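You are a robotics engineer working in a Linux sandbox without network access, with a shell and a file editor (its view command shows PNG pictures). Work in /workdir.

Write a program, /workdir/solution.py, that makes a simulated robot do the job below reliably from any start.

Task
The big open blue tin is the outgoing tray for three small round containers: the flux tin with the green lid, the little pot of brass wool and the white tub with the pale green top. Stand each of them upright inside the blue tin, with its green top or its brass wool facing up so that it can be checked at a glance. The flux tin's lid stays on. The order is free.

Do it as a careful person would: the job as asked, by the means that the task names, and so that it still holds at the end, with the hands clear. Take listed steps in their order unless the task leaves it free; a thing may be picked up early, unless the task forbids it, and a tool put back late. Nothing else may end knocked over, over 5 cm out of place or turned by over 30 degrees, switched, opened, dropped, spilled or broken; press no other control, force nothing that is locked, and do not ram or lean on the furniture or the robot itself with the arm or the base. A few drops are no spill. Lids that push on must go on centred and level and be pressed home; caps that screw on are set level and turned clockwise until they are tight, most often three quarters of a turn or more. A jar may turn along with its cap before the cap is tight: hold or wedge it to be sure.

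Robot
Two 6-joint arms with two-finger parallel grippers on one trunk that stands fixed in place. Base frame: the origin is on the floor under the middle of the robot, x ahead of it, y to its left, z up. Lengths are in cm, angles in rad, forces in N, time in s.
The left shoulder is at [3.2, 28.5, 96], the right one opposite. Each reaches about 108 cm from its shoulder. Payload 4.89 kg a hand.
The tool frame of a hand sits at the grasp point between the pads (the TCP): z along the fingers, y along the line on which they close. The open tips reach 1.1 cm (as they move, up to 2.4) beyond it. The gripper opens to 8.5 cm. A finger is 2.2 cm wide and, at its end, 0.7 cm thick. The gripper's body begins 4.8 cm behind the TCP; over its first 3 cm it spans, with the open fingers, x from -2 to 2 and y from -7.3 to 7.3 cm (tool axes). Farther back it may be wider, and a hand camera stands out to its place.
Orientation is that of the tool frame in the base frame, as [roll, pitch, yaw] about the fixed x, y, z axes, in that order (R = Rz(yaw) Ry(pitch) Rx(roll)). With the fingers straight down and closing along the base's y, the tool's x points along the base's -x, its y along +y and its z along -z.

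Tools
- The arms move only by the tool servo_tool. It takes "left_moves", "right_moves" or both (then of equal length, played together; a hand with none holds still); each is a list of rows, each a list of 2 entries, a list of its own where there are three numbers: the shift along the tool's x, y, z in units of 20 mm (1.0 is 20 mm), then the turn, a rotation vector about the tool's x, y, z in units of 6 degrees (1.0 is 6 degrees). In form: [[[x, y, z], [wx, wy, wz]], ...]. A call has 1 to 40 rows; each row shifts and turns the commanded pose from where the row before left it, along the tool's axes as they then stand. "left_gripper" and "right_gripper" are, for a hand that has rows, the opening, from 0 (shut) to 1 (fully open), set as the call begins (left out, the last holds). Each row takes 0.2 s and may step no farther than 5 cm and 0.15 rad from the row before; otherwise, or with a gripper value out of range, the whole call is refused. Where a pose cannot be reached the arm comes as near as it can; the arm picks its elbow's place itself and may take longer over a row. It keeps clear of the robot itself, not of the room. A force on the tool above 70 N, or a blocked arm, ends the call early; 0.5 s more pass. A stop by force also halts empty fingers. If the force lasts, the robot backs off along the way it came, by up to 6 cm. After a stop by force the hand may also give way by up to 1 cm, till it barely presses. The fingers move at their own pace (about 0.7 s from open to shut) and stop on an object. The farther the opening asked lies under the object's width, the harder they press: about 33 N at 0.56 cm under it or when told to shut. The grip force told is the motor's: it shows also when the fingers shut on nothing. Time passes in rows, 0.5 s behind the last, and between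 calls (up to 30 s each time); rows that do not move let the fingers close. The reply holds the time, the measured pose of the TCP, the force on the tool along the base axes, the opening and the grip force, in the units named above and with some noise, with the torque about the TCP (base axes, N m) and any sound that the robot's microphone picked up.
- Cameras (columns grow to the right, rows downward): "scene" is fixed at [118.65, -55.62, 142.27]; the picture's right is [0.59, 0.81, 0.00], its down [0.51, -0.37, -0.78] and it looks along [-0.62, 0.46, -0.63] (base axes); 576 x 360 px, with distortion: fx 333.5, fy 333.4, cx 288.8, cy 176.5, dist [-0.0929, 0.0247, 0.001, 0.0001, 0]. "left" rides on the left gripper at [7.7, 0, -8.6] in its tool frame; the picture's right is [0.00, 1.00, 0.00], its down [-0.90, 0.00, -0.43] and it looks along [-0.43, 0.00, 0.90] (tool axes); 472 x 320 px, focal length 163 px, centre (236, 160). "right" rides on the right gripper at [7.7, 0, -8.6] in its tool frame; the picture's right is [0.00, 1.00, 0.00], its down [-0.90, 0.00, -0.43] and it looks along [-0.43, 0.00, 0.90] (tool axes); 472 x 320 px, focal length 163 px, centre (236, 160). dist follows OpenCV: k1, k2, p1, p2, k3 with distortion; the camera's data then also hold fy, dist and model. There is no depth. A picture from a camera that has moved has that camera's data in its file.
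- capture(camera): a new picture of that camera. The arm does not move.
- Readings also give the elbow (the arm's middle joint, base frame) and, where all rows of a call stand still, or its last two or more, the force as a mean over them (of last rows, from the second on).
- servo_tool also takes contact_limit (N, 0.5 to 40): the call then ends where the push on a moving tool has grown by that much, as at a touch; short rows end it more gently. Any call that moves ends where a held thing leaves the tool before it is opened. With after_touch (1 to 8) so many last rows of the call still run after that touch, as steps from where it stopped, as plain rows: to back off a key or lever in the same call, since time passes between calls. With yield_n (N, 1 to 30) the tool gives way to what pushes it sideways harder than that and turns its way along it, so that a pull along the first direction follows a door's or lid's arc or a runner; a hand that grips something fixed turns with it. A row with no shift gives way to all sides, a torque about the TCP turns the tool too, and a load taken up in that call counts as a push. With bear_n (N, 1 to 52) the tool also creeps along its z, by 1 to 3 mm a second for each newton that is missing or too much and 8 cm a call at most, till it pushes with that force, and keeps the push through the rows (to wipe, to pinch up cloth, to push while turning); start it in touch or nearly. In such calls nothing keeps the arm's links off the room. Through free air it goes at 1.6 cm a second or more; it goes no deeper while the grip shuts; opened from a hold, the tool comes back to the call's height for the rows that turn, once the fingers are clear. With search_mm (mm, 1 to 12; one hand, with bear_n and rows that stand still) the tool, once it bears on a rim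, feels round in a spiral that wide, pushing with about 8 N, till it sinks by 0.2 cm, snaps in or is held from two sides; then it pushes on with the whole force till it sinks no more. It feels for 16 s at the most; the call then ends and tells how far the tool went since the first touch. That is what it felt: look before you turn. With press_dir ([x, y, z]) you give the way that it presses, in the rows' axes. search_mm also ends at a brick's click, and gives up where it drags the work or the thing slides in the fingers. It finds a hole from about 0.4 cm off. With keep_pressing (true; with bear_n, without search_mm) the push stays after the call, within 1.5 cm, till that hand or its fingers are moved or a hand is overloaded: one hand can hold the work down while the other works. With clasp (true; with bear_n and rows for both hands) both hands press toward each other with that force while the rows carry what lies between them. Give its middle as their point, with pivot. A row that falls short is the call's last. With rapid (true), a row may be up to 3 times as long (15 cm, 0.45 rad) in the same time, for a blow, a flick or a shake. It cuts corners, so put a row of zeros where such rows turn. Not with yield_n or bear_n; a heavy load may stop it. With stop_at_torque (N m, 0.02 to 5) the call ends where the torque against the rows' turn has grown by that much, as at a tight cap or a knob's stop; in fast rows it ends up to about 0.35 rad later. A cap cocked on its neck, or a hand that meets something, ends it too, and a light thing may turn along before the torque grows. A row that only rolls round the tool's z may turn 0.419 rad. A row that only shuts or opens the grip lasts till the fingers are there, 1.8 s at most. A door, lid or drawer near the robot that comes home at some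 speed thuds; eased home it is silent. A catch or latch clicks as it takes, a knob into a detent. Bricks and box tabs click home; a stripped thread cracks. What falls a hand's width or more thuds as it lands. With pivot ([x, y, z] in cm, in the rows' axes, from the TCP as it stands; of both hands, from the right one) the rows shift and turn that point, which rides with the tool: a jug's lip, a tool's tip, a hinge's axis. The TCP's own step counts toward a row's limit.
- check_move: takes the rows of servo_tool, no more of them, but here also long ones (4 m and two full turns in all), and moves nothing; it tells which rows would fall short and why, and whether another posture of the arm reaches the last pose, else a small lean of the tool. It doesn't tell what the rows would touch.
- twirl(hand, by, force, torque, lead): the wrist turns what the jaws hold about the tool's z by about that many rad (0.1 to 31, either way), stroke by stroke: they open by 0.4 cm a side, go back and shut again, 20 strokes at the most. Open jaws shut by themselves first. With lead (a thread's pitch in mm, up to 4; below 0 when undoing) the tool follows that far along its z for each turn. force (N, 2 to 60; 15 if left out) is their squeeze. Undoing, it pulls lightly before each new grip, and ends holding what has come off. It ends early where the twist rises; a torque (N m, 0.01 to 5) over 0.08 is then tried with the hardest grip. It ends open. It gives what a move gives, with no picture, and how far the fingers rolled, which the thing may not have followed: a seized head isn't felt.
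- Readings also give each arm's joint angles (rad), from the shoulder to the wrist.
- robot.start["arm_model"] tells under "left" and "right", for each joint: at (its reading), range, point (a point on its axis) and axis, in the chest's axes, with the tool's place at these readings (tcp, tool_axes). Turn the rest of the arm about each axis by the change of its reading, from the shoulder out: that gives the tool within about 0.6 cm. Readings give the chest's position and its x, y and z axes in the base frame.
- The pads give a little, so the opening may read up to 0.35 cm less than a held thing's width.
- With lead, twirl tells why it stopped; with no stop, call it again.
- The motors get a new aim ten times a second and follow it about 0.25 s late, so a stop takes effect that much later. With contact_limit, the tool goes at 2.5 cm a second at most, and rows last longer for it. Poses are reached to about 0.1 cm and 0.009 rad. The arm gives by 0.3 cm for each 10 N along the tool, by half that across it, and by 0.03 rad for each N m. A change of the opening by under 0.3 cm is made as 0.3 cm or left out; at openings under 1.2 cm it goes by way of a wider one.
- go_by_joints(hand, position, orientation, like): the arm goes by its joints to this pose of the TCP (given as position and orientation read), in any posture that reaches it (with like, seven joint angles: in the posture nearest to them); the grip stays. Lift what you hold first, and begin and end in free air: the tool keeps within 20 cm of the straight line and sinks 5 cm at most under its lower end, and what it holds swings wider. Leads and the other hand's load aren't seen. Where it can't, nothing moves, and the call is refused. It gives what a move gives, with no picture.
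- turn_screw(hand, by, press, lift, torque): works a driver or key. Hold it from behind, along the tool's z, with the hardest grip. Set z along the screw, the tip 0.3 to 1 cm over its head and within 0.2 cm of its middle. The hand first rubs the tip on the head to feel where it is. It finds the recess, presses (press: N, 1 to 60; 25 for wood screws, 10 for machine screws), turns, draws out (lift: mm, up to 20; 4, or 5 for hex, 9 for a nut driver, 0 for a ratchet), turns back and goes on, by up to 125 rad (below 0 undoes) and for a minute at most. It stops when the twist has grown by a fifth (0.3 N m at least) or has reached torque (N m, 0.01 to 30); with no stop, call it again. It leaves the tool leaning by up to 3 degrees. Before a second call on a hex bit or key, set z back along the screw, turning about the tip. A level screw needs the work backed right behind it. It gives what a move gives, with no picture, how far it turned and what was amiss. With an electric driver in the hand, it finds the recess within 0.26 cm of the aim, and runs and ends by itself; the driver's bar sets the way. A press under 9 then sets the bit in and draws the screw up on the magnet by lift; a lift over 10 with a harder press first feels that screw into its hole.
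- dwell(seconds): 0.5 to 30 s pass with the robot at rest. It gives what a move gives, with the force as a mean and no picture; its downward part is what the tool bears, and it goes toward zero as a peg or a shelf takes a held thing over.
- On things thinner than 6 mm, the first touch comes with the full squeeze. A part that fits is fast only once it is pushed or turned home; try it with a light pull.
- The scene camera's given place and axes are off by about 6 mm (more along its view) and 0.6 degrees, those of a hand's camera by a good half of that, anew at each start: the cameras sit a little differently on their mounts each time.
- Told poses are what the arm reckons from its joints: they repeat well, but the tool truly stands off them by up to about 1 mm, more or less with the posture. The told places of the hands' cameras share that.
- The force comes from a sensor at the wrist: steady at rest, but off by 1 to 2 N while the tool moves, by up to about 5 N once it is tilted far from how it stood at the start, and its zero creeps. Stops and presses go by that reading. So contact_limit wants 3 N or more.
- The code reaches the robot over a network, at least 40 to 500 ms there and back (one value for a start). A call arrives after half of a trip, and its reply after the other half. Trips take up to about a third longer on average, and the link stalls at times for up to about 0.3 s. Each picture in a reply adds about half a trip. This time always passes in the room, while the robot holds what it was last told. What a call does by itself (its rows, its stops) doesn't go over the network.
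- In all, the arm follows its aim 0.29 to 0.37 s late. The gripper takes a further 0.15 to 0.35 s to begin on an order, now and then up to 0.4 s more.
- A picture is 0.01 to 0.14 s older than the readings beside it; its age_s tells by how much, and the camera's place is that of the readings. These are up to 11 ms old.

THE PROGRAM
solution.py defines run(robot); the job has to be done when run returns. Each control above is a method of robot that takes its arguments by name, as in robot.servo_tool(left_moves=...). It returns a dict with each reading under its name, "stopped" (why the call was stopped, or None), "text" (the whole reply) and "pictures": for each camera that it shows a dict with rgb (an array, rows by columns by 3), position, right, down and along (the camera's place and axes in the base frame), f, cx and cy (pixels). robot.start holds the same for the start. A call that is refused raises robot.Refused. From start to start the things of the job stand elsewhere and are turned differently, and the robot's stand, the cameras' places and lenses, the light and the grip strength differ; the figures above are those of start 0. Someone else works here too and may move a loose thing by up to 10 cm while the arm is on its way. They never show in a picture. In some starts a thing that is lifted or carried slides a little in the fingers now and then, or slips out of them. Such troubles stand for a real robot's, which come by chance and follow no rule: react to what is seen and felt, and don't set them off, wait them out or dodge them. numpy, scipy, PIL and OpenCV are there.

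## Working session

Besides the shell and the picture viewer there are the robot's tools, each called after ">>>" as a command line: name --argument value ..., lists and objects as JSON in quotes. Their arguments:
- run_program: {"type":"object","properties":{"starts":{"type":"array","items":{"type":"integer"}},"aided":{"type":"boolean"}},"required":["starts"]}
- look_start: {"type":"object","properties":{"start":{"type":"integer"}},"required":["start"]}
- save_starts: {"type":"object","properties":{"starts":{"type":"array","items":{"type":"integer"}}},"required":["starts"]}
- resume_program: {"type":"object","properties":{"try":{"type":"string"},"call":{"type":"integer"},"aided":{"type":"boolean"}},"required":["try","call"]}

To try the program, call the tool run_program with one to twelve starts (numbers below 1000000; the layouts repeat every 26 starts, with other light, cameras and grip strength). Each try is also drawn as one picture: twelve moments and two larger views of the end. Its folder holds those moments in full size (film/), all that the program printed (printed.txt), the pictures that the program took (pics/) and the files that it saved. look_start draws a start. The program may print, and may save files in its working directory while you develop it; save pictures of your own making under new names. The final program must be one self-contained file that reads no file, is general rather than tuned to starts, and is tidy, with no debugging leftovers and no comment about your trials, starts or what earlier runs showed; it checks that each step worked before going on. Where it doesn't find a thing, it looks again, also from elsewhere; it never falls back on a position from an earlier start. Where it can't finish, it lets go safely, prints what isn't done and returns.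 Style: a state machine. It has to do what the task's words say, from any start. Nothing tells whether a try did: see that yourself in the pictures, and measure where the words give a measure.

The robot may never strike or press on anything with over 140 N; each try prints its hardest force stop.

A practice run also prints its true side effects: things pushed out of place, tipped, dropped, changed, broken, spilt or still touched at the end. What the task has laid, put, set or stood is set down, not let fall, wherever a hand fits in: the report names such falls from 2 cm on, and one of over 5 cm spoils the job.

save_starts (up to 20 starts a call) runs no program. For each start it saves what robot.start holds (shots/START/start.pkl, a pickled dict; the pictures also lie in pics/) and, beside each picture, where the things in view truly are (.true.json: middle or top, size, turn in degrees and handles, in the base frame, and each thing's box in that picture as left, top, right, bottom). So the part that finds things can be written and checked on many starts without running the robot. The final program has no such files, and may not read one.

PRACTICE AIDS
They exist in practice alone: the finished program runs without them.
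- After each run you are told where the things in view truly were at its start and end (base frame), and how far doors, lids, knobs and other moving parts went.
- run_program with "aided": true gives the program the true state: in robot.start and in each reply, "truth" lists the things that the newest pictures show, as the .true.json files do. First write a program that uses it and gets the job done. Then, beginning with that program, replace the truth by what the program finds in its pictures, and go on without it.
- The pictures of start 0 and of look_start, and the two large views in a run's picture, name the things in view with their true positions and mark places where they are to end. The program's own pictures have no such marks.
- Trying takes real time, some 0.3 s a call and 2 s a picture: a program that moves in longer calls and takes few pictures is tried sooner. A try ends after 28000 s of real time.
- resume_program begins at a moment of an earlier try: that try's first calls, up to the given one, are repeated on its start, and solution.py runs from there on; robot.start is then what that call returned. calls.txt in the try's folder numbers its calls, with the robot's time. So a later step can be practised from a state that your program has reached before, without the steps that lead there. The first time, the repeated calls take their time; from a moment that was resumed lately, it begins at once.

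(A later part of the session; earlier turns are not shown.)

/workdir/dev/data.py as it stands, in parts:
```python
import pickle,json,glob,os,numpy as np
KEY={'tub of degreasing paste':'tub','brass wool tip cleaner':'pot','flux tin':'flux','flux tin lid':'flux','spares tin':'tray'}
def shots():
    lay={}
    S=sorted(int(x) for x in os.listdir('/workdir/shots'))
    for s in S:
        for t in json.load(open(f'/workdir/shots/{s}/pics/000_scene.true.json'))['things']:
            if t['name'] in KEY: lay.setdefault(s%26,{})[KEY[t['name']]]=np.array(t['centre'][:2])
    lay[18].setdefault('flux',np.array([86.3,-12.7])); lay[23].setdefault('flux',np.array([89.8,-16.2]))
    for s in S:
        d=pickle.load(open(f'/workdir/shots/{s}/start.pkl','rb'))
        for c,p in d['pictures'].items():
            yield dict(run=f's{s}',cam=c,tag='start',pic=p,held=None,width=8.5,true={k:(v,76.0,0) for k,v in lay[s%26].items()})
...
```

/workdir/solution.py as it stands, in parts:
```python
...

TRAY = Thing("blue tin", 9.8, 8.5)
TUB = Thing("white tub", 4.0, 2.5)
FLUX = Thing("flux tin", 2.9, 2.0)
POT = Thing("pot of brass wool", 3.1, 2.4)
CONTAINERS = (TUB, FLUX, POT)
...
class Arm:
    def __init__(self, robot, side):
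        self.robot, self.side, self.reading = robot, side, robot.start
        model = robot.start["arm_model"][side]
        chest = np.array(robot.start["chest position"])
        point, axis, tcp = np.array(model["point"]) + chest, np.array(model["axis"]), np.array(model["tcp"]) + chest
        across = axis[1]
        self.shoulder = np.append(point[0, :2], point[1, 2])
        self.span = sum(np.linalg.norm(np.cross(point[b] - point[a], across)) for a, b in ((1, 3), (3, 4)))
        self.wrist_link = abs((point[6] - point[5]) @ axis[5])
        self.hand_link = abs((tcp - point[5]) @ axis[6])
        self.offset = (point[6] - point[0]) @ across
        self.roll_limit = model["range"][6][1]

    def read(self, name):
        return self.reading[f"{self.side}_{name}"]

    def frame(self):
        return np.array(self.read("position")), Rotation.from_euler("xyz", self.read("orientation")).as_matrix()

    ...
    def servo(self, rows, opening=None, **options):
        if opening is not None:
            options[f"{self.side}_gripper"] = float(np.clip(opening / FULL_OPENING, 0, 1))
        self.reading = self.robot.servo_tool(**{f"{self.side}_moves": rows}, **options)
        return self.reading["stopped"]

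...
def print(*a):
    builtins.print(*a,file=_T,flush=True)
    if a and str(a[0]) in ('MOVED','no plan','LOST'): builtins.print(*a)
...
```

```bash
cd /workdir && cat > dev/main.py <<'E'
"""Stand the white tub, the flux tin and the pot of brass wool upright in the blue tin.

Lengths are in cm, angles in rad and places in the robot's base frame.
The file has four parts: the things, seeing, moving and planning, and the state machine.
"""
import itertools
from collections import Counter, defaultdict
from enum import Enum, auto
from typing import NamedTuple

import cv2
import numpy as np
from scipy.spatial.transform import Rotation


# ---------------------------------------------------------------- the things

class Thing(NamedTuple):
    """An upright cylinder, and the score from which a close look at it is believed."""
    name: str
    radius: float
    height: float
    sure: float


TRAY = Thing("blue tin", 9.8, 8.5, 0.2)
TUB = Thing("white tub", 4.0, 2.5, 0.4)
FLUX = Thing("flux tin", 2.9, 2.0, 0.5)
POT = Thing("pot of brass wool", 3.1, 2.4, 0.28)
CONTAINERS = (TUB, FLUX, POT)

BENCH = 76.0
RIM = BENCH + TRAY.height
TRAY_FLOOR = BENCH + 0.4
TRAY_INSIDE = 9.55
WORK_CENTRE, WORK_RADIUS = np.array([70.0, -5.0]), 60.0
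UP = np.array([0.0, 0.0, 1.0])


def direction(angle):
    return np.stack([np.cos(angle), np.sin(angle), np.zeros_like(angle)], -1)


def distance(a, b):
    """Distance as seen from above."""
    return np.linalg.norm(np.asarray(a)[..., :2] - np.asarray(b)[..., :2], axis=-1)


def lifted(xy, z):
    """The points at height z over xy."""
    return np.pad(np.asarray(xy)[..., :2], [(0, 0)] * (np.ndim(xy) - 1) + [(0, 1)]) + UP * np.asarray(z)[..., None]


def ramp(value, low, high):
    return np.clip((value - low) / (high - low), 0, 1)


# ---------------------------------------------------------------- seeing

class Sighting(NamedTuple):
    score: float
    xy: np.ndarray


class View:
    """A picture that can be read at points of the room."""

    def __init__(self, picture):
        self.picture = picture
        self.position = np.array(picture["position"], float)
        self.axes = np.array([picture["right"], picture["down"], picture["along"]], float)
        self.logs = np.log(picture["rgb"].astype(np.float32) + 10)

    def project(self, points):
        x, y, depth = np.moveaxis((points - self.position) @ self.axes.T, -1, 0)
        x, y = (np.clip(v / np.maximum(depth, 1e-3), -2, 2) for v in (x, y))
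        k1, k2, p1, p2, k3 = self.picture.get("dist", np.zeros(5))
        r2 = x * x + y * y
        gain = 1 + r2 * (k1 + r2 * (k2 + r2 * k3))
        x, y = x * gain + 2 * p1 * x * y + p2 * (r2 + 2 * x * x), y * gain + p1 * (r2 + 2 * y * y) + 2 * p2 * x * y
        f = self.picture["f"]
        return self.picture["cx"] + f * x - 0.5, self.picture["cy"] + self.picture.get("fy", f) * y - 0.5

    def tones(self, points):
        """Brightness, redness and blueness (logarithms) at a 2-D array of points; NaN outside the picture."""
        u, v = (c.astype(np.float32) for c in self.project(points))
        red, green, blue = cv2.split(cv2.remap(self.logs, u, v, cv2.INTER_LINEAR, borderValue=(np.nan,) * 3))
        return np.stack([green, red - green, blue - green], -1)

    def pixel_size(self, point):
        return np.linalg.norm(point - self.position) / self.picture["f"]


def colour_match(thing, tones):
    """From 0 to 1, how well each point has the colour of a container's top or of the tray's wall."""
    light, red, blue = np.moveaxis(tones, -1, 0)
    green, warm = -(red + blue) / 2, red - blue
    if thing is TUB:
        match = ramp(green, 0.02, 0.10) * ramp(warm, -0.25, -0.08) * ramp(red, 0.08, 0.0) * ramp(light, 4.3, 4.8)
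    elif thing is FLUX:
        match = ramp(green, 0.04, 0.14) * ramp(warm, 0.22, 0.05) * ramp(blue, 0.0, -0.1)
    elif thing is POT:
        match = (ramp(blue, -0.2, -0.45) * ramp(blue, -1.25, -1.0) * ramp(red, -0.02, 0.08)
                 * ramp(warm - 2.5 * red, -0.1, 0.1) * ramp(light, 5.3, 5.0))
    else:
        match = ramp(blue, 0.08, 0.25) * ramp(warm, -0.12, -0.3)
    return np.nan_to_num(match)


def ring_mean(image, inner, outer, cell, weight=np.ones_like):
    """The mean of a plan view over a ring round each cell, weighted by a function of the bearing."""
    size = int(outer / cell) + 1
    x, y = np.meshgrid(*[np.arange(-size, size + 1) * cell] * 2)
    radius = np.hypot(x, y)
    ring = ramp(radius, inner - cell / 2, inner + cell / 2) * ramp(radius, outer + cell / 2, outer - cell / 2)
    kernel = ring / ring.sum() * weight(np.arctan2(y, x))
    return cv2.filter2D(image.astype(np.float32), -1, kernel, borderType=cv2.BORDER_CONSTANT)


def roundness(tones, radius, cell):
    """Up to 1, how much of a circle of about this radius round each cell runs along an edge."""
    smooth = cv2.GaussianBlur(tones * np.float32((1, 2, 2)), (5, 5), 0.8)
    dy, dx = (np.nan_to_num(d) for d in np.gradient(smooth, axis=(0, 1)))
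    xx, yy, xy = (dx * dx).sum(-1), (dy * dy).sum(-1), (dx * dy).sum(-1)
    strength = xx + yy + 0.04 ** 2
    shares = [ring_mean((xx - yy) / strength, r - cell, r + cell, cell, lambda a: np.cos(2 * a))
              + ring_mean(2 * xy / strength, r - cell, r + cell, cell, lambda a: np.sin(2 * a))
              for r in radius * np.array([0.96, 0.99, 1.02])]
    return np.maximum(cv2.GaussianBlur(np.max(shares, 0), (0, 0), 0.7), 0)


def find(view, thing, near, within, floor=BENCH):
    """The best match for the upright thing, sought in a plan view taken at the height of its top."""
    top = floor + thing.height
    cell = float(np.clip(view.pixel_size(lifted(near, top)), max(0.08, within / 100), 0.3))
    count = int((within + thing.radius + 2) / cell)
    plan = near + np.stack(np.meshgrid(*[np.arange(-count, count + 1) * cell] * 2), -1)
    tones = view.tones(lifted(plan, top))
    if thing is TRAY:
        wall = colour_match(thing, view.tones(lifted(plan, top - 3.0)))
        support = (ring_mean(wall, thing.radius - 0.5, thing.radius + 0.5, cell)
                   - ring_mean(colour_match(thing, tones), -1, thing.radius - 1, cell)
                   + roundness(view.tones(lifted(plan, TRAY_FLOOR)), TRAY_INSIDE, cell))
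    else:
        match = colour_match(thing, cv2.GaussianBlur(tones, (0, 0), 0.15 / cell))
        support = (ring_mean(match, -1, thing.radius - 0.5, cell)
                   - 0.7 * ring_mean(match, thing.radius + 0.3, thing.radius + 1.5, cell))
    score = roundness(tones, thing.radius, cell) * (0.15 + support) * (distance(plan, near) <= within)
    best = np.unravel_index(score.argmax(), score.shape)
    return Sighting(float(score[best]), plan[best])


def pad_offset(view, xyz, axes, opening):
    """How far along the tool's y a hand camera shows the open pads from where they are; None if unclear."""
    shift, along = np.meshgrid(np.arange(-1.0, 1.0, 0.02), np.linspace(-1.2, 0.7, 20))
    offsets = []
    for side in (-1, 1):
        points = np.stack([np.full_like(shift, -1.1), side * (opening / 2 + shift), along], -1)
        light = np.median(view.tones(xyz + points @ axes.T)[..., 0], 0)
        darkening = -np.gradient(cv2.GaussianBlur(light[None], (0, 0), 2)[0])
        if darkening.max() < 0.04:
            return None
        offsets.append(side * shift[0, darkening.argmax()])
    return np.mean(offsets)


# ---------------------------------------------------------------- moving and planning

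FULL_OPENING = 8.5
TRAVEL_HEIGHT = RIM + 6.0
LOOK_HEIGHT = RIM + 10.0
HEADINGS = np.radians(np.arange(0, 360, 5.0))
LEANS = np.radians(np.arange(10, 51, 5.0))
BEST_LEAN = np.radians(25)
STILL = [[[0, 0, 0], [0, 0, 0]]] * 2


class Pose(NamedTuple):
    """One pose of the tool, or an array of them, with the pads side by side at one height.

    The heading is the bearing of the camera's side of the hand; the fingers lean that way from straight down.
    """
    xyz: np.ndarray
    heading: np.ndarray
    lean: np.ndarray

    def axes(self):
        heading, lean = np.broadcast_arrays(self.heading, self.lean)
        ahead = direction(heading)
        cos, sin = np.cos(lean)[..., None], np.sin(lean)[..., None]
        x, z = ahead * cos + UP * sin, ahead * sin - UP * cos
        return np.stack([x, np.cross(z, x), z], -1)

    def shifted(self, ahead=0.0, up=0.0):
        return self._replace(xyz=self.xyz + direction(self.heading) * np.asarray(ahead)[..., None] + UP * up)

    def at_height(self, z):
        return self._replace(xyz=lifted(self.xyz, z))

    def pick(self, index):
        return Pose(*(part[index] for part in self))


class Arm:
    """One arm, with its gripper and its camera."""

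    def __init__(self, robot, side):
        self.robot, self.side, self.reading = robot, side, robot.start
        self.pad_offsets = []
        model = robot.start["arm_model"][side]
        chest = np.array(robot.start["chest position"])
        point, axis, tcp = np.array(model["point"]) + chest, np.array(model["axis"]), np.array(model["tcp"]) + chest
        self.shoulder = lifted(point[0], point[1, 2])
        self.span = sum(np.linalg.norm(np.cross(point[b] - point[a], axis[1])) for a, b in ((1, 3), (3, 4)))
        self.side_link = (point[6] - point[0]) @ axis[1]
        self.wrist_link = abs((point[6] - point[5]) @ axis[5])
        self.hand_link = abs((tcp - point[5]) @ axis[6])
        self.roll_limit = model["range"][6][1]

    def read(self, name):
        return self.reading[f"{self.side}_{name}"]

    def frame(self):
        return np.array(self.read("position")), Rotation.from_euler("xyz", self.read("orientation")).as_matrix()

    def pose(self):
        xyz, axes = self.frame()
        return Pose(xyz, np.arctan2(axes[0, 1], -axes[1, 1]), np.arctan2(axes[2, 0], -axes[2, 2]))

    def posture(self, pose):
        """The arm's length to spare at a pose, the wrist's roll to spare, and the heading within the wrist's range."""
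        axes = pose.axes()
        wrist = pose.xyz - self.hand_link * axes[..., 2] - self.shoulder
        bearing = np.arctan2(wrist[..., 1], wrist[..., 0])
        bearing -= np.arcsin(np.clip(self.side_link / distance(wrist, (0, 0)), -1, 1))
        across = direction(bearing + np.pi / 2)
        link = np.cross(axes[..., 2], across)
        link /= np.linalg.norm(link, axis=-1, keepdims=True)
        slack = self.span - np.linalg.norm(wrist - self.side_link * across - self.wrist_link * link, axis=-1)
        roll = np.arccos(np.clip(-(link * axes[..., 0]).sum(-1), -1, 1))
        return slack, self.roll_limit - roll, bearing + (pose.heading - bearing) % (2 * np.pi)

    def reaches(self, pose, margin=0.5):
        slack, spare_roll, _ = self.posture(pose)
        return (slack > margin) & (slack < 0.62 * self.span) & (spare_roll > 0.06 * margin)

    def twist_to(self, pose):
        return abs(self.posture(pose)[2] - self.posture(self.pose())[2])

    def path(self, goal, step):
        """Poses along the straight way to the goal, drawn in where they would lie out of reach."""
        start = self.pose()
        first, last = self.posture(start)[2], self.posture(goal)[2]
        count = 1 + int(max(np.linalg.norm(goal.xyz - start.xyz) / step,
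                            np.hypot(last - first, goal.lean - start.lean) / 0.13))
        share = np.arange(1, count + 1) / count
        way = Pose(start.xyz + share[:, None] * (goal.xyz - start.xyz), first + share * (last - first),
                   start.lean + share * (goal.lean - start.lean))
        wanted = min(0.3, self.posture(start)[0], self.posture(goal)[0])
        for _ in range(4):
            inward = lifted(self.shoulder - way.xyz, 0.0) / distance(way.xyz, self.shoulder)[:, None]
            way.xyz[:-1] += (inward * np.maximum(wanted - self.posture(way)[0], 0)[:, None])[:-1]
        return way

    def servo(self, rows, **options):
        self.reading = self.robot.servo_tool(**{f"{self.side}_moves": rows}, **options)

    def move(self, goal, step=3.0, **options):
        """Go to the goal, by up to step in a row. Tells whether the tool got there unhindered."""
        way = self.path(goal, step)
        xyz, axes = self.frame()
        rows = []
        for next_xyz, next_axes in zip(way.xyz, way.axes()):
            turn = Rotation.from_matrix(axes.T @ next_axes).as_rotvec(degrees=True)
            rows.append([(axes.T @ (next_xyz - xyz) / 2).tolist(), (turn / 6).tolist()])
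            xyz, axes = next_xyz, next_axes
        for first in range(0, len(rows), 40):
            self.servo(rows[first:first + 40], **options)
            if self.reading["stopped"]:
                return False
        return np.linalg.norm(self.pose().xyz - goal.xyz) < 0.6

    def feel(self, goal, step=0.5):
        """Go slowly to the goal, and stop at a touch."""
        return self.move(goal, step, contact_limit=5)

    def rise(self):
        pose = self.pose()
        return pose.xyz[2] > TRAVEL_HEIGHT - 0.5 or self.move(pose.at_height(TRAVEL_HEIGHT), 1.5)

    def travel(self, goal):
        return self.rise() and self.move(goal)

    def park(self):
        return self.travel(Pose(np.array([45.0, np.copysign(32.0, self.shoulder[1]), RIM + 21.5]), np.pi, 0.0))

    def set_opening(self, opening):
        """Drive the fingers to an opening. Tells the width at which they came to rest."""
        self.servo(STILL, **{f"{self.side}_gripper": float(np.clip(opening / FULL_OPENING, 0, 1))})
        return self.read("width")

    def look(self):
        """A view from the hand, with the camera's sideways error taken out by the sight of the open pads."""
        view = View(self.robot.capture(camera=self.side)["pictures"][self.side])
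        xyz, axes = self.frame()
        if self.read("width") > FULL_OPENING - 0.15:
            offset = pad_offset(view, xyz, axes, self.read("width"))
            if offset is not None:
                self.pad_offsets.append(offset)
        view.position -= axes[:, 1] * np.median(self.pad_offsets or [0.0])
        return view


def tip_reach(opening):
    """How far the fingertips stand beyond the TCP; they swing forward as they close."""
    return np.sqrt(5.75 ** 2 - (3.7 - (FULL_OPENING - opening) / 2) ** 2) - 3.3


def hand_points(opening):
    """Points that fill the hand's outline, in the tool's axes."""
    def box(*spans):
        return list(itertools.product(*(np.linspace(a, b, int(np.ceil((b - a) / 1.5)) + 1) for a, b in spans)))

    pad, knuckle = opening / 2, 7.3 - (FULL_OPENING - opening) / 4
    finger = (box((-1.1, 1.1), (pad, pad + 0.8), (-1.0, tip_reach(opening)))
              + box((-1.4, 1.4), (pad, pad + 1.5), (-3.0, -1.5))
              + box((-1.5, 1.5), (knuckle - 1.0, knuckle), (-9.5, -3.8)))
    body = box((-2.0, 2.0), (0.0, knuckle - 1.3), (-8.0, -4.8)) + box((-5.9, -3.5), (0.0, 2.2), (-13.0, -8.8))
    camera = box((6.3, 10.0), (0.0, 1.8), (-11.0, -8.0))
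    wrist = [(4 * np.cos(a), 4 * np.sin(a), z) for a in np.linspace(0, np.pi, 7) for z in range(-20, -7, 2)]
    half = np.array(finger + body + camera + wrist)
    return np.vstack([half, half * (1, -1, 1)])


def hand_gap(pose, opening, places, in_tray):
    """The room between the hand and the things at the given places; negative where they would meet."""
    points = pose.xyz[..., None, :] + hand_points(opening) @ np.swapaxes(pose.axes(), -1, -2)
    gaps = []
    for thing, xy in places.items():
        aside = distance(points, xy) - thing.radius
        if thing is TRAY and in_tray:
            aside = TRAY_INSIDE - distance(points, xy)
        above = points[..., 2] - (RIM if thing is TRAY else TRAY_FLOOR + thing.height)
        gap = np.hypot(np.maximum(aside, 0), np.maximum(above, 0)) + np.minimum(np.maximum(aside, above), 0)
        gaps.append(gap.min(-1))
    return np.min(gaps, 0)


def loose_opening(thing):
    return min(2 * thing.radius + 0.9, FULL_OPENING)


def holding_pose(thing, xy, heading, lean, floor):
    """The pose that holds a container standing at xy, with the fingertips just off the floor."""
    heading, lean = np.broadcast_arrays(heading, lean)
    height = 0.3 + tip_reach(2 * thing.radius - 0.3) * np.cos(lean) + 1.1 * np.sin(lean)
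    back = (height - thing.height + 0.7) * np.tan(lean)
    return Pose(lifted(xy, floor + height), heading, lean).shifted(ahead=-back)


def viewpoints(arm, xy, lean, height):
    """Poses from which the camera sees xy ahead of the fingers: the handiest first, then from other sides."""
    poses = Pose(lifted(xy, height), HEADINGS, np.full_like(HEADINGS, lean))
    poses = poses.shifted(ahead=-14 - 25 * (lean - BEST_LEAN))
    cost = distance(poses.xyz, arm.pose().xyz) + arm.twist_to(poses)
    left = arm.reaches(poses, 1.0)
    while left.any():
        index = np.argmin(np.where(left, cost, np.inf))
        left &= np.cos(HEADINGS - HEADINGS[index]) < 0
        yield poses.pick(index)


class Grasp(NamedTuple):
    """How to take a container: the hand comes down a slide behind it, and then goes level around it."""
    arm: Arm
    heading: float
    lean: float
    slide: float
    opening: float
    floor: float


def plan_grasp(arm, thing, places, in_tray, barred):
    """The roomiest grasp within the arm's reach that is not near a barred heading; None if there is none."""
    floor, opening = (TRAY_FLOOR, loose_opening(thing)) if in_tray else (BENCH, FULL_OPENING)
    others = {other: xy for other, xy in places.items() if other is not thing}
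    heading, lean = (grid.ravel() for grid in np.meshgrid(HEADINGS, LEANS))
    hold = holding_pose(thing, places[thing], heading, lean, floor)
    hold_gap = hand_gap(hold, opening, others, in_tray)
    usable = arm.reaches(hold) & arm.reaches(hold.at_height(TRAVEL_HEIGHT), 0.1)
    for bad in barred:
        usable &= np.cos(heading - bad) < np.cos(np.radians(25))
    merit = -3 * abs(lean - BEST_LEAN) + 0.2 * np.minimum(arm.posture(hold)[0], 2) - 0.15 * arm.twist_to(hold)
    for slide, least_gap in ((4.0, 0.7), (0.0, 0.2)):
        ready = hold.shifted(ahead=-slide)
        gap = np.minimum(hold_gap, hand_gap(ready, opening, others, in_tray))
        able = usable & arm.reaches(ready) & (gap > least_gap)
        if able.any():
            index = np.argmax(np.where(able, np.minimum(gap, 2.5) + merit, -np.inf))
            return Grasp(arm, heading[index], lean[index], slide, opening, floor)
    return None


def room_left(spots, thing, contents, to_come):
    """For each spot of the thing, the widest gap that the containers still to come could keep in the tray."""
    rings, rooms = [], []
    for other, arm in to_come.items():
        ring = contents[TRAY] + direction(HEADINGS[::2])[:, :2] * (TRAY_INSIDE - other.radius - 1.4)
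        above = holding_pose(other, ring, HEADINGS[::2], BEST_LEAN, TRAY_FLOOR).at_height(TRAVEL_HEIGHT)
        room = np.where(arm.reaches(above, 2.0), distance(spots[:, None], ring) - thing.radius - other.radius, -2.0)
        for third in contents.keys() - {TRAY}:
            room = np.minimum(room, distance(ring, contents[third]) - third.radius - other.radius)
        rings.append(ring)
        rooms.append(room)
    if len(rooms) < 2:
        return rooms[0].max(1) if rooms else np.inf
    between = distance(rings[0][:, None], rings[1]) - sum(other.radius for other in to_come)
    return np.minimum(np.minimum(rooms[0][:, :, None], rooms[1][:, None]), between).max((1, 2))


def plan_seat(arm, thing, lean, contents, to_come, barred):
    """The pose that sets the held thing in the tray with room for the hand and for the rest; None if there is none.

    contents gives the places of the tray and of what is in it; to_come gives the arm for each other container.
    """
    bearing, wall_gap, skew = (grid.ravel() for grid in np.meshgrid(
        HEADINGS, np.arange(0.8, 3.1, 0.3), np.radians([-15, 0, 15])))
    spots = contents[TRAY] + direction(bearing)[:, :2] * (TRAY_INSIDE - thing.radius - wall_gap)[:, None]
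    seat = holding_pose(thing, spots, bearing + skew, lean, TRAY_FLOOR)
    gap = np.minimum(wall_gap, hand_gap(seat, loose_opening(thing), contents, True))
    for other in contents.keys() - {TRAY}:
        gap = np.minimum(gap, distance(spots, contents[other]) - thing.radius - other.radius)
    able = arm.reaches(seat, 1.0) & arm.reaches(seat.at_height(TRAVEL_HEIGHT), 1.0) & (gap > 0.3)
    for bad in barred:
        able &= distance(seat.xyz, bad) > 1.5
    merit = (np.minimum(np.minimum(gap, room_left(spots, thing, contents, to_come)), 1.6)
             + 0.2 * np.minimum(gap, 2.0) - 0.03 * arm.twist_to(seat) - 0.1 * abs(skew))
    return seat.pick(np.argmax(np.where(able, merit, -np.inf))) if able.any() else None


# ---------------------------------------------------------------- the state machine

MOST_TRIES = 14
MOST_SEARCHES = 5
SQUEEZE = 1.0
MOVED = 1.0


class State(Enum):
    SURVEY = auto()
    INSPECT = auto()
    CHOOSE = auto()
    SEARCH = auto()
    HOVER = auto()
    DESCEND = auto()
    GRIP = auto()
    LIFT = auto()
    CARRY = auto()
    LOWER = auto()
    RELEASE = auto()
    RECOVER = auto()
    PUT_BACK = auto()
    FINISH = auto()
    END = auto()


class Job:
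    """Each state is the method of its name: it does one step, checks it, and returns the next state."""

    def __init__(self, robot):
        self.robot = robot
        self.arms = [Arm(robot, "left"), Arm(robot, "right")]
        self.arm = self.arms[1]
        self.places = {}
        self.stood = set()
        self.thing = self.grasp = self.seat = None
        self.holding = False
        self.tries, self.searches = Counter(), Counter()
        self.barred_headings, self.barred_seats = defaultdict(list), []

    def run(self):
        state = State.SURVEY
        while state is not State.END:
            try:
                state = getattr(self, state.name.lower())()
            except self.robot.Refused as refusal:
                print(f"The robot refused a call: {refusal}")
                state = {State.PUT_BACK: State.END, State.FINISH: State.END}.get(
                    state, State.PUT_BACK if self.holding else State.FINISH)
        for thing in CONTAINERS:
            print(f"{'Done' if thing in self.stood else 'NOT done'}: stand the {thing.name} in the {TRAY.name}.")

    # What is known of the things

    def in_tray(self, xy):
        return TRAY in self.places and distance(xy, self.places[TRAY]) < TRAY_INSIDE

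    def floor_at(self, xy):
        return TRAY_FLOOR if self.in_tray(xy) else BENCH

    def locate(self, view, thing, near, within=12.0):
        """Seek the thing in a close view and note its place. Tells whether it was seen, and upright."""
        seen = find(view, thing, near, within, BENCH if thing is TRAY else self.floor_at(near))
        if seen.score < thing.sure:
            return False
        if distance(seen.xy, self.places.get(thing, np.inf * seen.xy)) > 2 * MOVED:
            self.barred_headings[thing].clear()
        self.places[thing] = seen.xy
        return True

    def guess(self, views, thing):
        """Where distant views suggest that the thing is: a list of one place or none."""
        seen = max((find(view, thing, WORK_CENTRE, WORK_RADIUS) for view in views), key=lambda s: s.score)
        return [seen.xy] if seen.score > 0.7 * thing.sure else []

    def scene(self):
        return View(self.robot.capture(camera="scene")["pictures"]["scene"])

    # The arms

    def arms_by_distance(self, xy):
        return sorted(self.arms, key=lambda arm: distance(arm.shoulder, xy))

    def use(self, arm):
        """Change to this arm, once the other is out of the way."""
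        if arm is not self.arm:
            self.arm.park()
            self.arm = arm

    def views_of(self, xy, most):
        """Close views of a place from several sides, taken with an empty hand."""
        for arm in sorted(self.arms, key=lambda arm: distance(arm.shoulder, xy) - 20 * (arm is self.arm)):
            for pose in viewpoints(arm, xy, BEST_LEAN, LOOK_HEIGHT):
                self.use(arm)
                if arm.travel(pose):
                    yield arm.look()
                    most -= 1
                if most == 0:
                    return

    def hold_pose(self):
        return holding_pose(self.thing, self.places[self.thing], self.grasp.heading, self.grasp.lean, self.grasp.floor)

    def grip_is_right(self):
        return abs(self.arm.read("width") - (2 * self.thing.radius - 0.1)) < 0.45

    def give_up_grasp(self):
        self.barred_headings[self.thing].append(self.grasp.heading)
        self.arm.rise()
        return State.CHOOSE

    # The states

    def survey(self):
        """Clear the view, and get a first idea of where everything is."""
        views = [View(picture) for picture in self.robot.start["pictures"].values()]
        for arm in self.arms:
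            arm.park()
            views.append(arm.look())
        views.append(self.scene())
        for thing in (TRAY, *CONTAINERS):
            for xy in self.guess(views, thing):
                self.places[thing] = xy
        return State.INSPECT

    def inspect(self):
        """Look into the tray: find it exactly, and check that what was stood in it is there, top up."""
        unchecked, tray_seen = set(self.stood), False
        for view in self.views_of(self.places[TRAY], 3) if TRAY in self.places else []:
            if self.locate(view, TRAY, self.places[TRAY]):
                tray_seen = True
                unchecked = {thing for thing in unchecked
                             if not self.locate(view, thing, self.places[TRAY], TRAY_INSIDE - thing.radius + 0.7)}
                if not unchecked:
                    break
        if not tray_seen:
            self.thing = TRAY
            return State.SEARCH
        self.stood -= unchecked
        return State.CHOOSE

    def choose(self):
        """Take up the first waiting container that an arm can grasp."""
        waiting = [thing for thing in CONTAINERS if thing not in self.stood
                   and self.tries[thing] < MOST_TRIES and self.searches[thing] < MOST_SEARCHES]
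        if not waiting:
            return State.FINISH
        for self.thing in waiting:
            if self.thing not in self.places:
                return State.SEARCH
            xy = self.places[self.thing]
            for arm in self.arms_by_distance(xy):
                self.grasp = plan_grasp(arm, self.thing, self.places, self.in_tray(xy),
                                        self.barred_headings[self.thing])
                if self.grasp:
                    self.tries[self.thing] += 1
                    return State.HOVER
        self.barred_headings[self.thing].clear()
        return State.SEARCH

    def search_spots(self):
        """Where to look: round the last known place, in the tray, where the scene camera hints, then everywhere."""
        yield from [self.places[thing] for thing in dict.fromkeys((self.thing, TRAY)) if thing in self.places]
        self.arm.park()
        yield from self.guess([self.scene()], self.thing)
        for y, x in itertools.product((-25, 0, 25), (95, 70, 45)):
            yield np.array([x, y], float)

    def search(self):
        """Look for a thing that is not where it was expected."""
        self.searches[self.thing] += 1
        for xy in self.search_spots():
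            if any(self.locate(view, self.thing, xy, 20.0) for view in self.views_of(xy, 2)):
                break
        else:
            print(f"The {self.thing.name} is nowhere to be seen standing upright.")
            self.places.pop(self.thing, None)
            self.searches[self.thing] += MOST_SEARCHES // 2
        if self.thing is TRAY:
            return State.INSPECT if self.searches[TRAY] < MOST_SEARCHES else State.FINISH
        return State.CHOOSE

    def hover(self):
        """Go above the container, and check its place and those of its neighbours against the plan."""
        self.use(self.grasp.arm)
        if not self.arm.travel(self.hold_pose().shifted(ahead=-self.grasp.slide).at_height(TRAVEL_HEIGHT)):
            return self.give_up_grasp()
        self.arm.set_opening(self.grasp.opening)
        planned, view = dict(self.places), self.arm.look()
        if not self.locate(view, self.thing, planned[self.thing]):
            self.give_up_grasp()
            return State.SEARCH
        for other in planned.keys() - {TRAY, self.thing}:
            if distance(planned[other], planned[self.thing]) < 20:
                self.locate(view, other, planned[other])
        changed = any(distance(xy, self.places[thing]) > MOVED for thing, xy in planned.items())
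        return State.CHOOSE if changed else State.DESCEND

    def descend(self):
        """Come down beside the container in two stages, and correct the aim after each."""
        for up in (4.0, 0.0):
            free = self.arm.feel(self.hold_pose().shifted(ahead=-self.grasp.slide, up=up))
            planned = self.places[self.thing]
            seen = self.locate(self.arm.look(), self.thing, planned)
            if not free or not seen:
                return self.give_up_grasp()
            if distance(planned, self.places[self.thing]) > MOVED:
                self.arm.rise()
                return State.CHOOSE
        return State.GRIP

    def grip(self):
        """Put the fingers round the container and close them; check the width, and that it sits between the pads."""
        hold, planned = self.hold_pose(), self.places[self.thing]
        if self.arm.feel(hold.shifted(ahead=-self.grasp.slide)) and self.arm.feel(hold):
            self.arm.set_opening(2 * self.thing.radius - SQUEEZE)
            seen = self.locate(self.arm.look(), self.thing, planned, 3.0)
            if self.grip_is_right() and seen and distance(planned, self.places[self.thing]) < MOVED:
                self.holding = True
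                return State.LIFT
            self.arm.set_opening(self.grasp.opening)
        return self.give_up_grasp()

    def lift(self):
        return State.CARRY if self.arm.rise() and self.grip_is_right() else State.RECOVER

    def carry(self):
        """Look into the tray from beside it, pick a seat, and bring the container above that."""
        pose = next(viewpoints(self.arm, self.places[TRAY], self.grasp.lean, TRAVEL_HEIGHT + 1), None)
        if not (pose and self.arm.travel(pose) and self.grip_is_right()):
            return State.RECOVER
        expected, view = self.places[TRAY], self.arm.look()
        if not self.locate(view, TRAY, expected):
            return State.PUT_BACK
        others = [other for other in CONTAINERS if other is not self.thing and other in self.places]
        inside = [other for other in others if distance(self.places[other], expected) < TRAY_INSIDE]
        for other in inside:
            self.places[other] = self.places[other] + self.places[TRAY] - expected
            self.locate(view, other, self.places[TRAY], TRAY_INSIDE - other.radius + 0.7)
        contents = {thing: self.places[thing] for thing in (TRAY, *inside)}
        to_come = {other: self.arms_by_distance(self.places[other])[0] for other in others if other not in inside}
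        self.seat = plan_seat(self.arm, self.thing, self.grasp.lean, contents, to_come, self.barred_seats)
        if self.seat is None:
            self.stood -= set(inside)
            return State.PUT_BACK
        there = self.arm.move(self.seat.at_height(TRAVEL_HEIGHT))
        return State.LOWER if there and self.grip_is_right() else State.RECOVER

    def set_down(self, pose):
        """Lower the held container until it touches. Tells whether it then stands on the floor that the pose is for."""
        if self.arm.feel(pose.shifted(up=1.2)):
            self.arm.move(pose.shifted(up=-0.8), 0.1, contact_limit=4)
        touched = bool(self.arm.reading["stopped"])
        return touched and self.grip_is_right() and self.arm.pose().xyz[2] - pose.xyz[2] < 1.7

    def lower(self):
        if self.set_down(self.seat):
            return State.RELEASE
        if self.grip_is_right() and len(self.barred_seats) < MOST_TRIES:
            self.barred_seats.append(self.seat.xyz)
            return State.LIFT
        return State.RECOVER

    def let_go(self):
        """Open the fingers just clear of the container, and draw the hand straight up."""
        self.arm.set_opening(loose_opening(self.thing))
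        self.holding = False
        self.places[self.thing] = self.arm.pose().xyz[:2]
        self.arm.rise()
        self.arm.set_opening(FULL_OPENING)

    def release(self):
        self.let_go()
        self.stood.add(self.thing)
        return State.INSPECT

    def recover(self):
        """A move with the container went wrong: feel whether the fingers still have it."""
        probe = 2 * self.thing.radius - 2 * SQUEEZE
        if self.arm.set_opening(probe) > probe + 0.4:
            return State.PUT_BACK
        print(f"The {self.thing.name} slipped out of the fingers.")
        self.let_go()
        return State.SEARCH

    def put_back(self):
        """Set the container down where it was taken from."""
        pose = self.hold_pose()
        self.arm.travel(pose.at_height(TRAVEL_HEIGHT))
        self.set_down(pose)
        self.let_go()
        self.barred_headings[self.thing].append(self.grasp.heading)
        return State.INSPECT

    def finish(self):
        self.arm.park()
        return State.END


def run(robot):
    Job(robot).run()
E
cat > dev/spy.py <<'E'


# ---- development only
import pickle as _pk
_run, _find = run, find
def run(robot):
    T=open('trace.txt','w'); log=[]; cur={'state':'', 'truth':{}}; short=[]
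    KEY={'tub of degreasing paste':'tub','brass wool tip cleaner':'pot','flux tin':'flux','flux tin lid':'flux','spares tin':'tray'}
    NM={TUB:'tub',FLUX:'flux',POT:'pot',TRAY:'tray',None:'-'}
    def P(*a): print(*a,file=T,flush=True)
    def note(rep):
        for t in rep.get('truth',[]) or []:
            if t['name'] in KEY:
                half={'tub of degreasing paste':1.25,'brass wool tip cleaner':1.2,'flux tin':0.9,'flux tin lid':1.6,'spares tin':4.25}[t['name']]
                cur['truth'][KEY[t['name']]]=(np.array(t['centre'][:2]),t['centre'][2]-half,t['tilt'])
    note(robot.start)
    class R:
        start=robot.start; Refused=robot.Refused
        def capture(s,camera):
            rep=robot.capture(camera=camera); note(rep)
            log.append(dict(cam=camera,tag=cur['state'],pic=rep['pictures'][camera],true=dict(cur['truth']),finds=[],frame=job.arm.frame(),width=job.arm.read('width')))
            P('   pic',len(log)-1,camera); return rep
        def servo_tool(s,**k):
            rep=robot.servo_tool(**k); side='left' if 'left_moves' in k else 'right'
            a=[x for x in job.arms if x.side==side][0]; a.reading=rep; p=a.pose()
            snd=[l for l in rep['text'].split('\n') if 'sound' in l or 'hear' in l]
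            P(f"   {side} n={len(k[side+'_moves'])} t={rep['time']} {p.xyz.round(2)} h{np.degrees(p.heading):.0f} l{np.degrees(p.lean):.0f} slack {a.posture(p)[0]:.1f} F {rep[side+'_force']} w {rep[side+'_width']} gf {rep[side+'_gripper_force']}",(rep['stopped'] or '')[:110],*snd)
            return rep
        def __getattr__(s,n): return getattr(robot,n)
    def spyfind(view,thing,near,within,*a,**k):
        s=_find(view,thing,near,within,*a,**k); tr=cur['truth'].get(NM[thing])
        P(f"     find {NM[thing]} within {within:.0f} score {s.score:.2f} {'ok' if s.score>=thing.sure else 'NO'} {s.xy.round(2)}",'' if tr is None else f"err {(s.xy-tr[0]).round(2)} z {tr[1]:.1f} tilt {tr[2]}")
        for l in log:
            if l['pic'] is view.picture: l['finds'].append((NM[thing],np.array(near),within,s.score,s.xy))
        return s
    globals()['find']=spyfind
    job=Job(R())
    def wrapstate(name):
        f=getattr(job,name)
        def g():
            cur['state']=f"{name} {NM[job.thing]}"; P(name.upper(),NM[job.thing])
            r=f(); short.append(name[:4])
            if name=='choose' and job.grasp: P('   grasp',NM[job.thing],job.grasp[0].side,np.degrees(job.grasp[1:3]).round(),job.grasp[3:])
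            return r
        setattr(job,name,g)
    for s in State:
        if s is not State.END: wrapstate(s.name.lower())
    try: job.run()
    finally:
        _pk.dump(log,open('log.pkl','wb'))
        s=' '.join(short).replace('choo hove desc grip lift carr lowe rele insp','OK'); print(s); P(s)
E
cat dev/main.py dev/spy.py > solution.py; wc -l dev/main.py
cat > /tmp/h.py <<'E'
import sys; sys.path[:0]=['/workdir/dev','/workdir']
from data import *
exec(open('/workdir/dev/main.py').read())
from multiprocessing import Pool
TH={'tub':TUB,'flux':FLUX,'pot':POT,'tray':TRAY}
D=list(shots())
def f(i):
    d=D[i]; v=View(d['pic']); out=[]
    for k,th in TH.items():
        s=find(v,th,WORK_CENTRE,WORK_RADIUS); out.append((d['run'],d['cam'],k,round(s.score,2),round(float(distance(s.xy,d['true'][k][0])),1),s.xy.round()))
    return out
cv2.setNumThreads(1)
R=sum(Pool(os.cpu_count()).map(f,range(len(D))),[])
for k in TH:
    print(k,'false',sorted([r for r in R if r[2]==k and r[4]>4],key=lambda r:-r[3])[:5])
    best={}
    for r in R:
        if r[2]==k and r[3]>best.get(r[0],(0,0,0,0))[3]: best[r[0]]=r
    print('  wrong best',[r for r in best.values() if r[4]>4]); print('  right best scores',sorted(r[3] for r in best.values() if r[4]<=4)[:12],'maxerr',max(r[4] for r in best.values() if r[4]<=4))
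E
nproc; time python3 /tmp/h.py
```

```text
741 dev/main.py
2
tub false [('s31', 'left', 'tub', 0.6, 24.3, array([ 93., -12.])), ('s3', 'right', 'tub', 0.55, 12.5, array([ 91., -13.])), ('s10', 'right', 'tub', 0.53, 15.0, array([ 85., -13.])), ('s31', 'scene', 'tub', 0.52, 23.8, array([ 94., -13.])), ('s3', 'left', 'tub', 0.48, 13.8, array([ 92., -10.]))]
  wrong best [('s31', 'left', 'tub', 0.6, 24.3, array([ 93., -12.]))]
  right best scores [0.89, 1.0, 1.03, 1.03, 1.04, 1.05, 1.05, 1.06, 1.06, 1.06, 1.06, 1.07] maxerr 2.5
flux false [('s18', 'scene', 'flux', 1.09, 5.6, array([90., -9.])), ('s32', 'right', 'flux', 0.43, 13.3, array([ 82., -25.])), ('s36', 'right', 'flux', 0.38, 14.3, array([ 85., -27.])), ('s1', 'left', 'flux', 0.37, 16.2, array([ 85., -32.])), ('s0', 'right', 'flux', 0.33, 10.2, array([ 93., -20.]))]
  wrong best [('s18', 'scene', 'flux', 1.09, 5.6, array([90., -9.]))]
  right best scores [0.72, 0.97, 0.98, 1.01, 1.02, 1.02, 1.03, 1.04, 1.04, 1.04, 1.04, 1.05] maxerr 2.5
pot false [('s1', 'scene', 'pot', 0.73, 4.5, array([42.,  4.])), ('s15', 'right', 'pot', 0.18, 83.5, array([109., -50.])), ('s21', 'right', 'pot', 0.17, 97.4, array([113., -46.])), ('s36', 'left', 'pot', 0.16, 95.3, array([105., -52.])), ('s6', 'right', 'pot', 0.15, 92.1, array([105., -54.]))]
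  wrong best [('s1', 'scene', 'pot', 0.73, 4.5, array([42.,  4.]))]
  right best scores [0.59, 0.63, 0.63, 0.65, 0.66, 0.66, 0.66, 0.67, 0.68, 0.68, 0.68, 0.69] maxerr 2.8
tray false []
  wrong best []
  right best scores [0.83, 0.83, 0.83, 0.84, 0.85, 0.86, 0.87, 0.87, 0.87, 0.87, 0.88, 0.88] maxerr 3.0
real	0m31.082s
user	0m52.553s
sys	0m7.276s
```

>>> run_program --starts '[0,7,21,24]' --aided true

```text
start 0: the program ran to its end; ended at 202 s after 85 calls; force stops 0; side effects: none; picture: runs/006_start0/film.png
truly, at the start (base frame, cm): flux tin middle [86.3, -12.7, 76.9], turned -45.0 degrees; spares tin middle [60.8, -2.5, 80.2], turned -147.0 degrees; brass wool tip cleaner middle [37.0, 13.0, 77.2], turned -103.0 degrees; tub of degreasing paste middle [91.9, -22.0, 77.2], turned 3.0 degrees; black meter lead middle [59.5, 28.9, 76.3]; brass wool middle [37.0, 13.0, 78.1], slid to -0.0 (shut 0.0, open 1.1); voltmeter dial middle [69.7, 27.3, 79.3], turned to 0.0 degrees (shut 0.0, open 90.0); six volt battery middle [47.4, 39.6, 81.3], turned -48.0 degrees; six volt battery middle [51.9, 43.6, 81.3], turned -44.0 degrees; red meter lead middle [70.7, 14.6, 76.3]; blue voltmeter middle [70.7, 28.3, 77.4], turned -45.0 degrees; red meter probe middle [75.9, 22.9, 76.6], turned -135.0 degrees; black meter clip middle [68.2, 36.4, 76.6], turned -45.0 degrees; six volt battery middle [56.4, 47.5, 81.3], turned -40.0 degrees; flux tin lid middle [86.3, -12.7, 77.6], turned -45.0 degrees
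truly, at the end (base frame, cm): spares tin middle [60.8, -2.5, 80.2], turned -147.0 degrees; brass wool tip cleaner middle [65.6, -2.0, 77.6], turned 77.0 degrees; tub of degreasing paste middle [57.6, 0.6, 77.6], turned 73.0 degrees; six volt battery middle [47.4, 39.6, 81.3], turned -48.0 degrees; six volt battery middle [51.9, 43.6, 81.3], turned -44.0 degrees; six volt battery middle [56.4, 47.5, 81.3], turned -40.0 degrees; black meter lead middle [59.5, 28.9, 76.3]; voltmeter dial middle [69.7, 27.3, 79.3], turned to 0.0 degrees (shut 0.0, open 90.0); black meter clip middle [68.2, 36.4, 76.6], turned -45.0 degrees; blue voltmeter middle [70.7, 28.3, 77.4], turned -45.0 degrees; flux tin lid middle [60.3, -7.3, 78.0], turned -85.0 degrees; red meter lead middle [70.7, 14.6, 76.3]; red meter probe middle [75.9, 22.9, 76.6], turned -135.0 degrees; bulb cap middle [81.7, 45.6, 84.9], turned -45.0 degrees; screw dish middle [70.0, 55.9, 78.1], turned -45.0 degrees
truly, parts that move: brass wool slides from 0 (shut) to 11 (open) mm: -0 at the start, -0 to -0 on the way, -0 at the end; voltmeter dial turns from 0 (shut) to 90 (open) degrees: 0 at the start, 0 to 0 on the way, 0 at the end; new power switch button slides from 0 (shut) to 3 (open) mm: -0 at the start, -0 to -0 on the way, -0 at the end
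Done: stand the white tub in the blue tin.
Done: stand the flux tin in the blue tin.
Done: stand the pot of brass wool in the blue tin.
surv insp choo hove desc OK OK choo hove OK choo fini

start 7: the program ran to its end; ended at 172 s after 78 calls; force stops 0; side effects: none; picture: runs/006_start7/film.png
truly, at the start (base frame, cm): flux tin middle [96.9, -9.2, 76.9], turned -45.0 degrees; spares tin middle [75.6, 4.6, 80.2], turned -132.0 degrees; brass wool tip cleaner middle [58.5, 28.9, 77.2], turned -106.0 degrees; tub of degreasing paste middle [106.8, -22.7, 77.2], turned 51.0 degrees; brass wool middle [58.5, 28.9, 78.1], slid to -0.0 (shut 0.0, open 1.1); six volt battery middle [58.0, 43.1, 81.3], turned -48.0 degrees; six volt battery middle [62.5, 47.1, 81.3], turned -44.0 degrees; black meter lead middle [70.1, 32.4, 76.3]; voltmeter dial middle [80.3, 30.8, 79.3], turned to 0.0 degrees (shut 0.0, open 90.0); six volt battery middle [67.0, 51.1, 81.3], turned -40.0 degrees; blue voltmeter middle [81.3, 31.8, 77.4], turned -45.0 degrees; black meter clip middle [78.8, 39.9, 76.6], turned -45.0 degrees; red meter lead middle [81.3, 18.1, 76.3]; red meter probe middle [86.5, 26.4, 76.6], turned -135.0 degrees; flux tin lid middle [96.9, -9.2, 77.6], turned -45.0 degrees
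truly, at the end (base frame, cm): flux tin middle [80.7, 4.3, 77.3], turned -45.0 degrees; spares tin middle [75.6, 4.6, 80.2], turned -132.0 degrees; brass wool tip cleaner middle [74.6, -0.8, 77.6], turned -25.0 degrees; tub of degreasing paste middle [73.3, 7.9, 77.6], turned 160.0 degrees; six volt battery middle [58.0, 43.1, 81.3], turned -48.0 degrees; six volt battery middle [62.5, 47.1, 81.3], turned -44.0 degrees; six volt battery middle [67.0, 51.1, 81.3], turned -40.0 degrees; black meter lead middle [70.1, 32.4, 76.3]; voltmeter dial middle [80.3, 30.8, 79.3], turned to 0.0 degrees (shut 0.0, open 90.0)
truly, parts that move: brass wool slides from 0 (shut) to 11 (open) mm: -0 at the start, -0 to -0 on the way, -0 at the end; voltmeter dial turns from 0 (shut) to 90 (open) degrees: 0 at the start, 0 to 0 on the way, 0 at the end; new power switch button slides from 0 (shut) to 3 (open) mm: -0 at the start, -0 to -0 on the way, -0 at the end; worn power switch button slides from 0 (shut) to 3 (open) mm: -0 at the start, -0 to -0 on the way, -0 at the end; torch slider slides from 0 (shut) to 7 (open) mm: 0 at the start, 0 to 0 on the way, 0 at the end
Done: stand the white tub in the blue tin.
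Done: stand the flux tin in the blue tin.
Done: stand the pot of brass wool in the blue tin.
surv insp choo hove OK OK OK choo fini

start 21: the program ran to its end; ended at 239 s after 119 calls; force stops 0; side effects: none; picture: runs/006_start21/film.png
truly, at the start (base frame, cm): flux tin middle [93.3, -5.6, 76.9], turned -45.0 degrees; spares tin middle [69.4, 6.5, 80.2], turned 59.0 degrees; brass wool tip cleaner middle [49.3, 27.1, 77.2], turned 156.0 degrees; tub of degreasing paste middle [80.7, -8.7, 77.2], turned 116.0 degrees; black meter lead middle [66.5, 35.9, 76.3]; voltmeter dial middle [76.8, 34.4, 79.3], turned to 0.0 degrees (shut 0.0, open 90.0); brass wool middle [49.3, 27.1, 78.1], slid to -0.0 (shut 0.0, open 1.1); six volt battery middle [54.4, 46.7, 81.3], turned -48.0 degrees; blue voltmeter middle [77.8, 35.4, 77.4], turned -45.0 degrees; six volt battery middle [59.0, 50.7, 81.3], turned -44.0 degrees; red meter lead middle [77.7, 21.7, 76.3]; black meter clip middle [75.3, 43.5, 76.6], turned -45.0 degrees; red meter probe middle [83.0, 30.0, 76.6], turned -135.0 degrees; six volt battery middle [63.5, 54.6, 81.3], turned -40.0 degrees; bulb cap middle [88.7, 52.7, 84.9], turned -45.0 degrees; bulb cap middle [93.2, 48.2, 84.9], turned -45.0 degrees
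truly, at the end (base frame, cm): spares tin middle [69.4, 6.5, 80.2], turned 59.0 degrees; brass wool tip cleaner middle [68.4, 1.9, 77.6], turned -127.0 degrees; tub of degreasing paste middle [67.2, 10.0, 77.6], turned -175.0 degrees; six volt battery middle [54.4, 46.7, 81.3], turned -48.0 degrees; six volt battery middle [59.0, 50.7, 81.3], turned -44.0 degrees; black meter lead middle [66.5, 35.9, 76.3]; six volt battery middle [63.5, 54.6, 81.3], turned -40.0 degrees; voltmeter dial middle [76.8, 34.4, 79.3], turned to 0.0 degrees (shut 0.0, open 90.0); black meter clip middle [75.3, 43.5, 76.6], turned -45.0 degrees; blue voltmeter middle [77.8, 35.4, 77.4], turned -45.0 degrees
truly, parts that move: voltmeter dial turns from 0 (shut) to 90 (open) degrees: 0 at the start, 0 to 0 on the way, 0 at the end; brass wool slides from 0 (shut) to 11 (open) mm: -0 at the start, -0 to -0 on the way, -0 at the end; new power switch button slides from 0 (shut) to 3 (open) mm: -0 at the start, -0 to -0 on the way, -0 at the end
The flux tin slipped out of the fingers.
The flux tin slipped out of the fingers.
Done: stand the white tub in the blue tin.
Done: stand the flux tin in the blue tin.
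Done: stand the pot of brass wool in the blue tin.
surv insp choo hove desc OK choo hove desc grip lift reco sear choo hove desc grip lift reco sear OK choo hove OK choo fini

start 24: the program ran to its end; ended at 171 s after 78 calls; force stops 0; side effects: none; picture: runs/006_start24/film.png
truly, at the start (base frame, cm): flux tin middle [93.3, -12.7, 76.9], turned -45.0 degrees; spares tin middle [73.1, -2.0, 80.2], turned 38.0 degrees; brass wool tip cleaner middle [55.6, 4.2, 77.2], turned 20.0 degrees; tub of degreasing paste middle [94.4, -34.4, 77.2], turned -11.0 degrees; six volt battery middle [54.4, 39.6, 81.3], turned -48.0 degrees; brass wool middle [55.6, 4.2, 78.1], slid to -0.0 (shut 0.0, open 1.1); black meter lead middle [66.6, 28.8, 76.3]; six volt battery middle [59.0, 43.6, 81.3], turned -44.0 degrees; voltmeter dial middle [76.8, 27.3, 79.3], turned to 0.0 degrees (shut 0.0, open 90.0); six volt battery middle [63.5, 47.5, 81.3], turned -40.0 degrees; blue voltmeter middle [77.8, 28.3, 77.4], turned -45.0 degrees; red meter lead middle [77.7, 14.6, 76.3]; black meter clip middle [75.3, 36.4, 76.6], turned -45.0 degrees; red meter probe middle [83.0, 22.9, 76.6], turned -135.0 degrees
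truly, at the end (base frame, cm): spares tin middle [73.1, -2.0, 80.2], turned 38.0 degrees; brass wool tip cleaner middle [71.1, -6.5, 77.6], turned -5.0 degrees; tub of degreasing paste middle [71.5, 1.9, 77.6], turned 54.0 degrees; six volt battery middle [54.4, 39.6, 81.3], turned -48.0 degrees; six volt battery middle [59.0, 43.6, 81.3], turned -44.0 degrees; six volt battery middle [63.5, 47.5, 81.3], turned -40.0 degrees; black meter lead middle [66.6, 28.8, 76.3]; voltmeter dial middle [76.8, 27.3, 79.3], turned to 0.0 degrees (shut 0.0, open 90.0); black meter clip middle [75.3, 36.4, 76.6], turned -45.0 degrees; blue voltmeter middle [77.8, 28.3, 77.4], turned -45.0 degrees
truly, parts that move: brass wool slides from 0 (shut) to 11 (open) mm: -0 at the start, -0 to -0 on the way, -0 at the end; voltmeter dial turns from 0 (shut) to 90 (open) degrees: 0 at the start, 0 to 0 on the way, 0 at the end; new power switch button slides from 0 (shut) to 3 (open) mm: -0 at the start, -0 to -0 on the way, -0 at the end; torch slider slides from 0 (shut) to 7 (open) mm: 0 at the start, 0 to 0 on the way, 0 at the end
Done: stand the white tub in the blue tin.
Done: stand the flux tin in the blue tin.
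Done: stand the pot of brass wool in the blue tin.
surv insp choo hove OK OK OK choo fini
```

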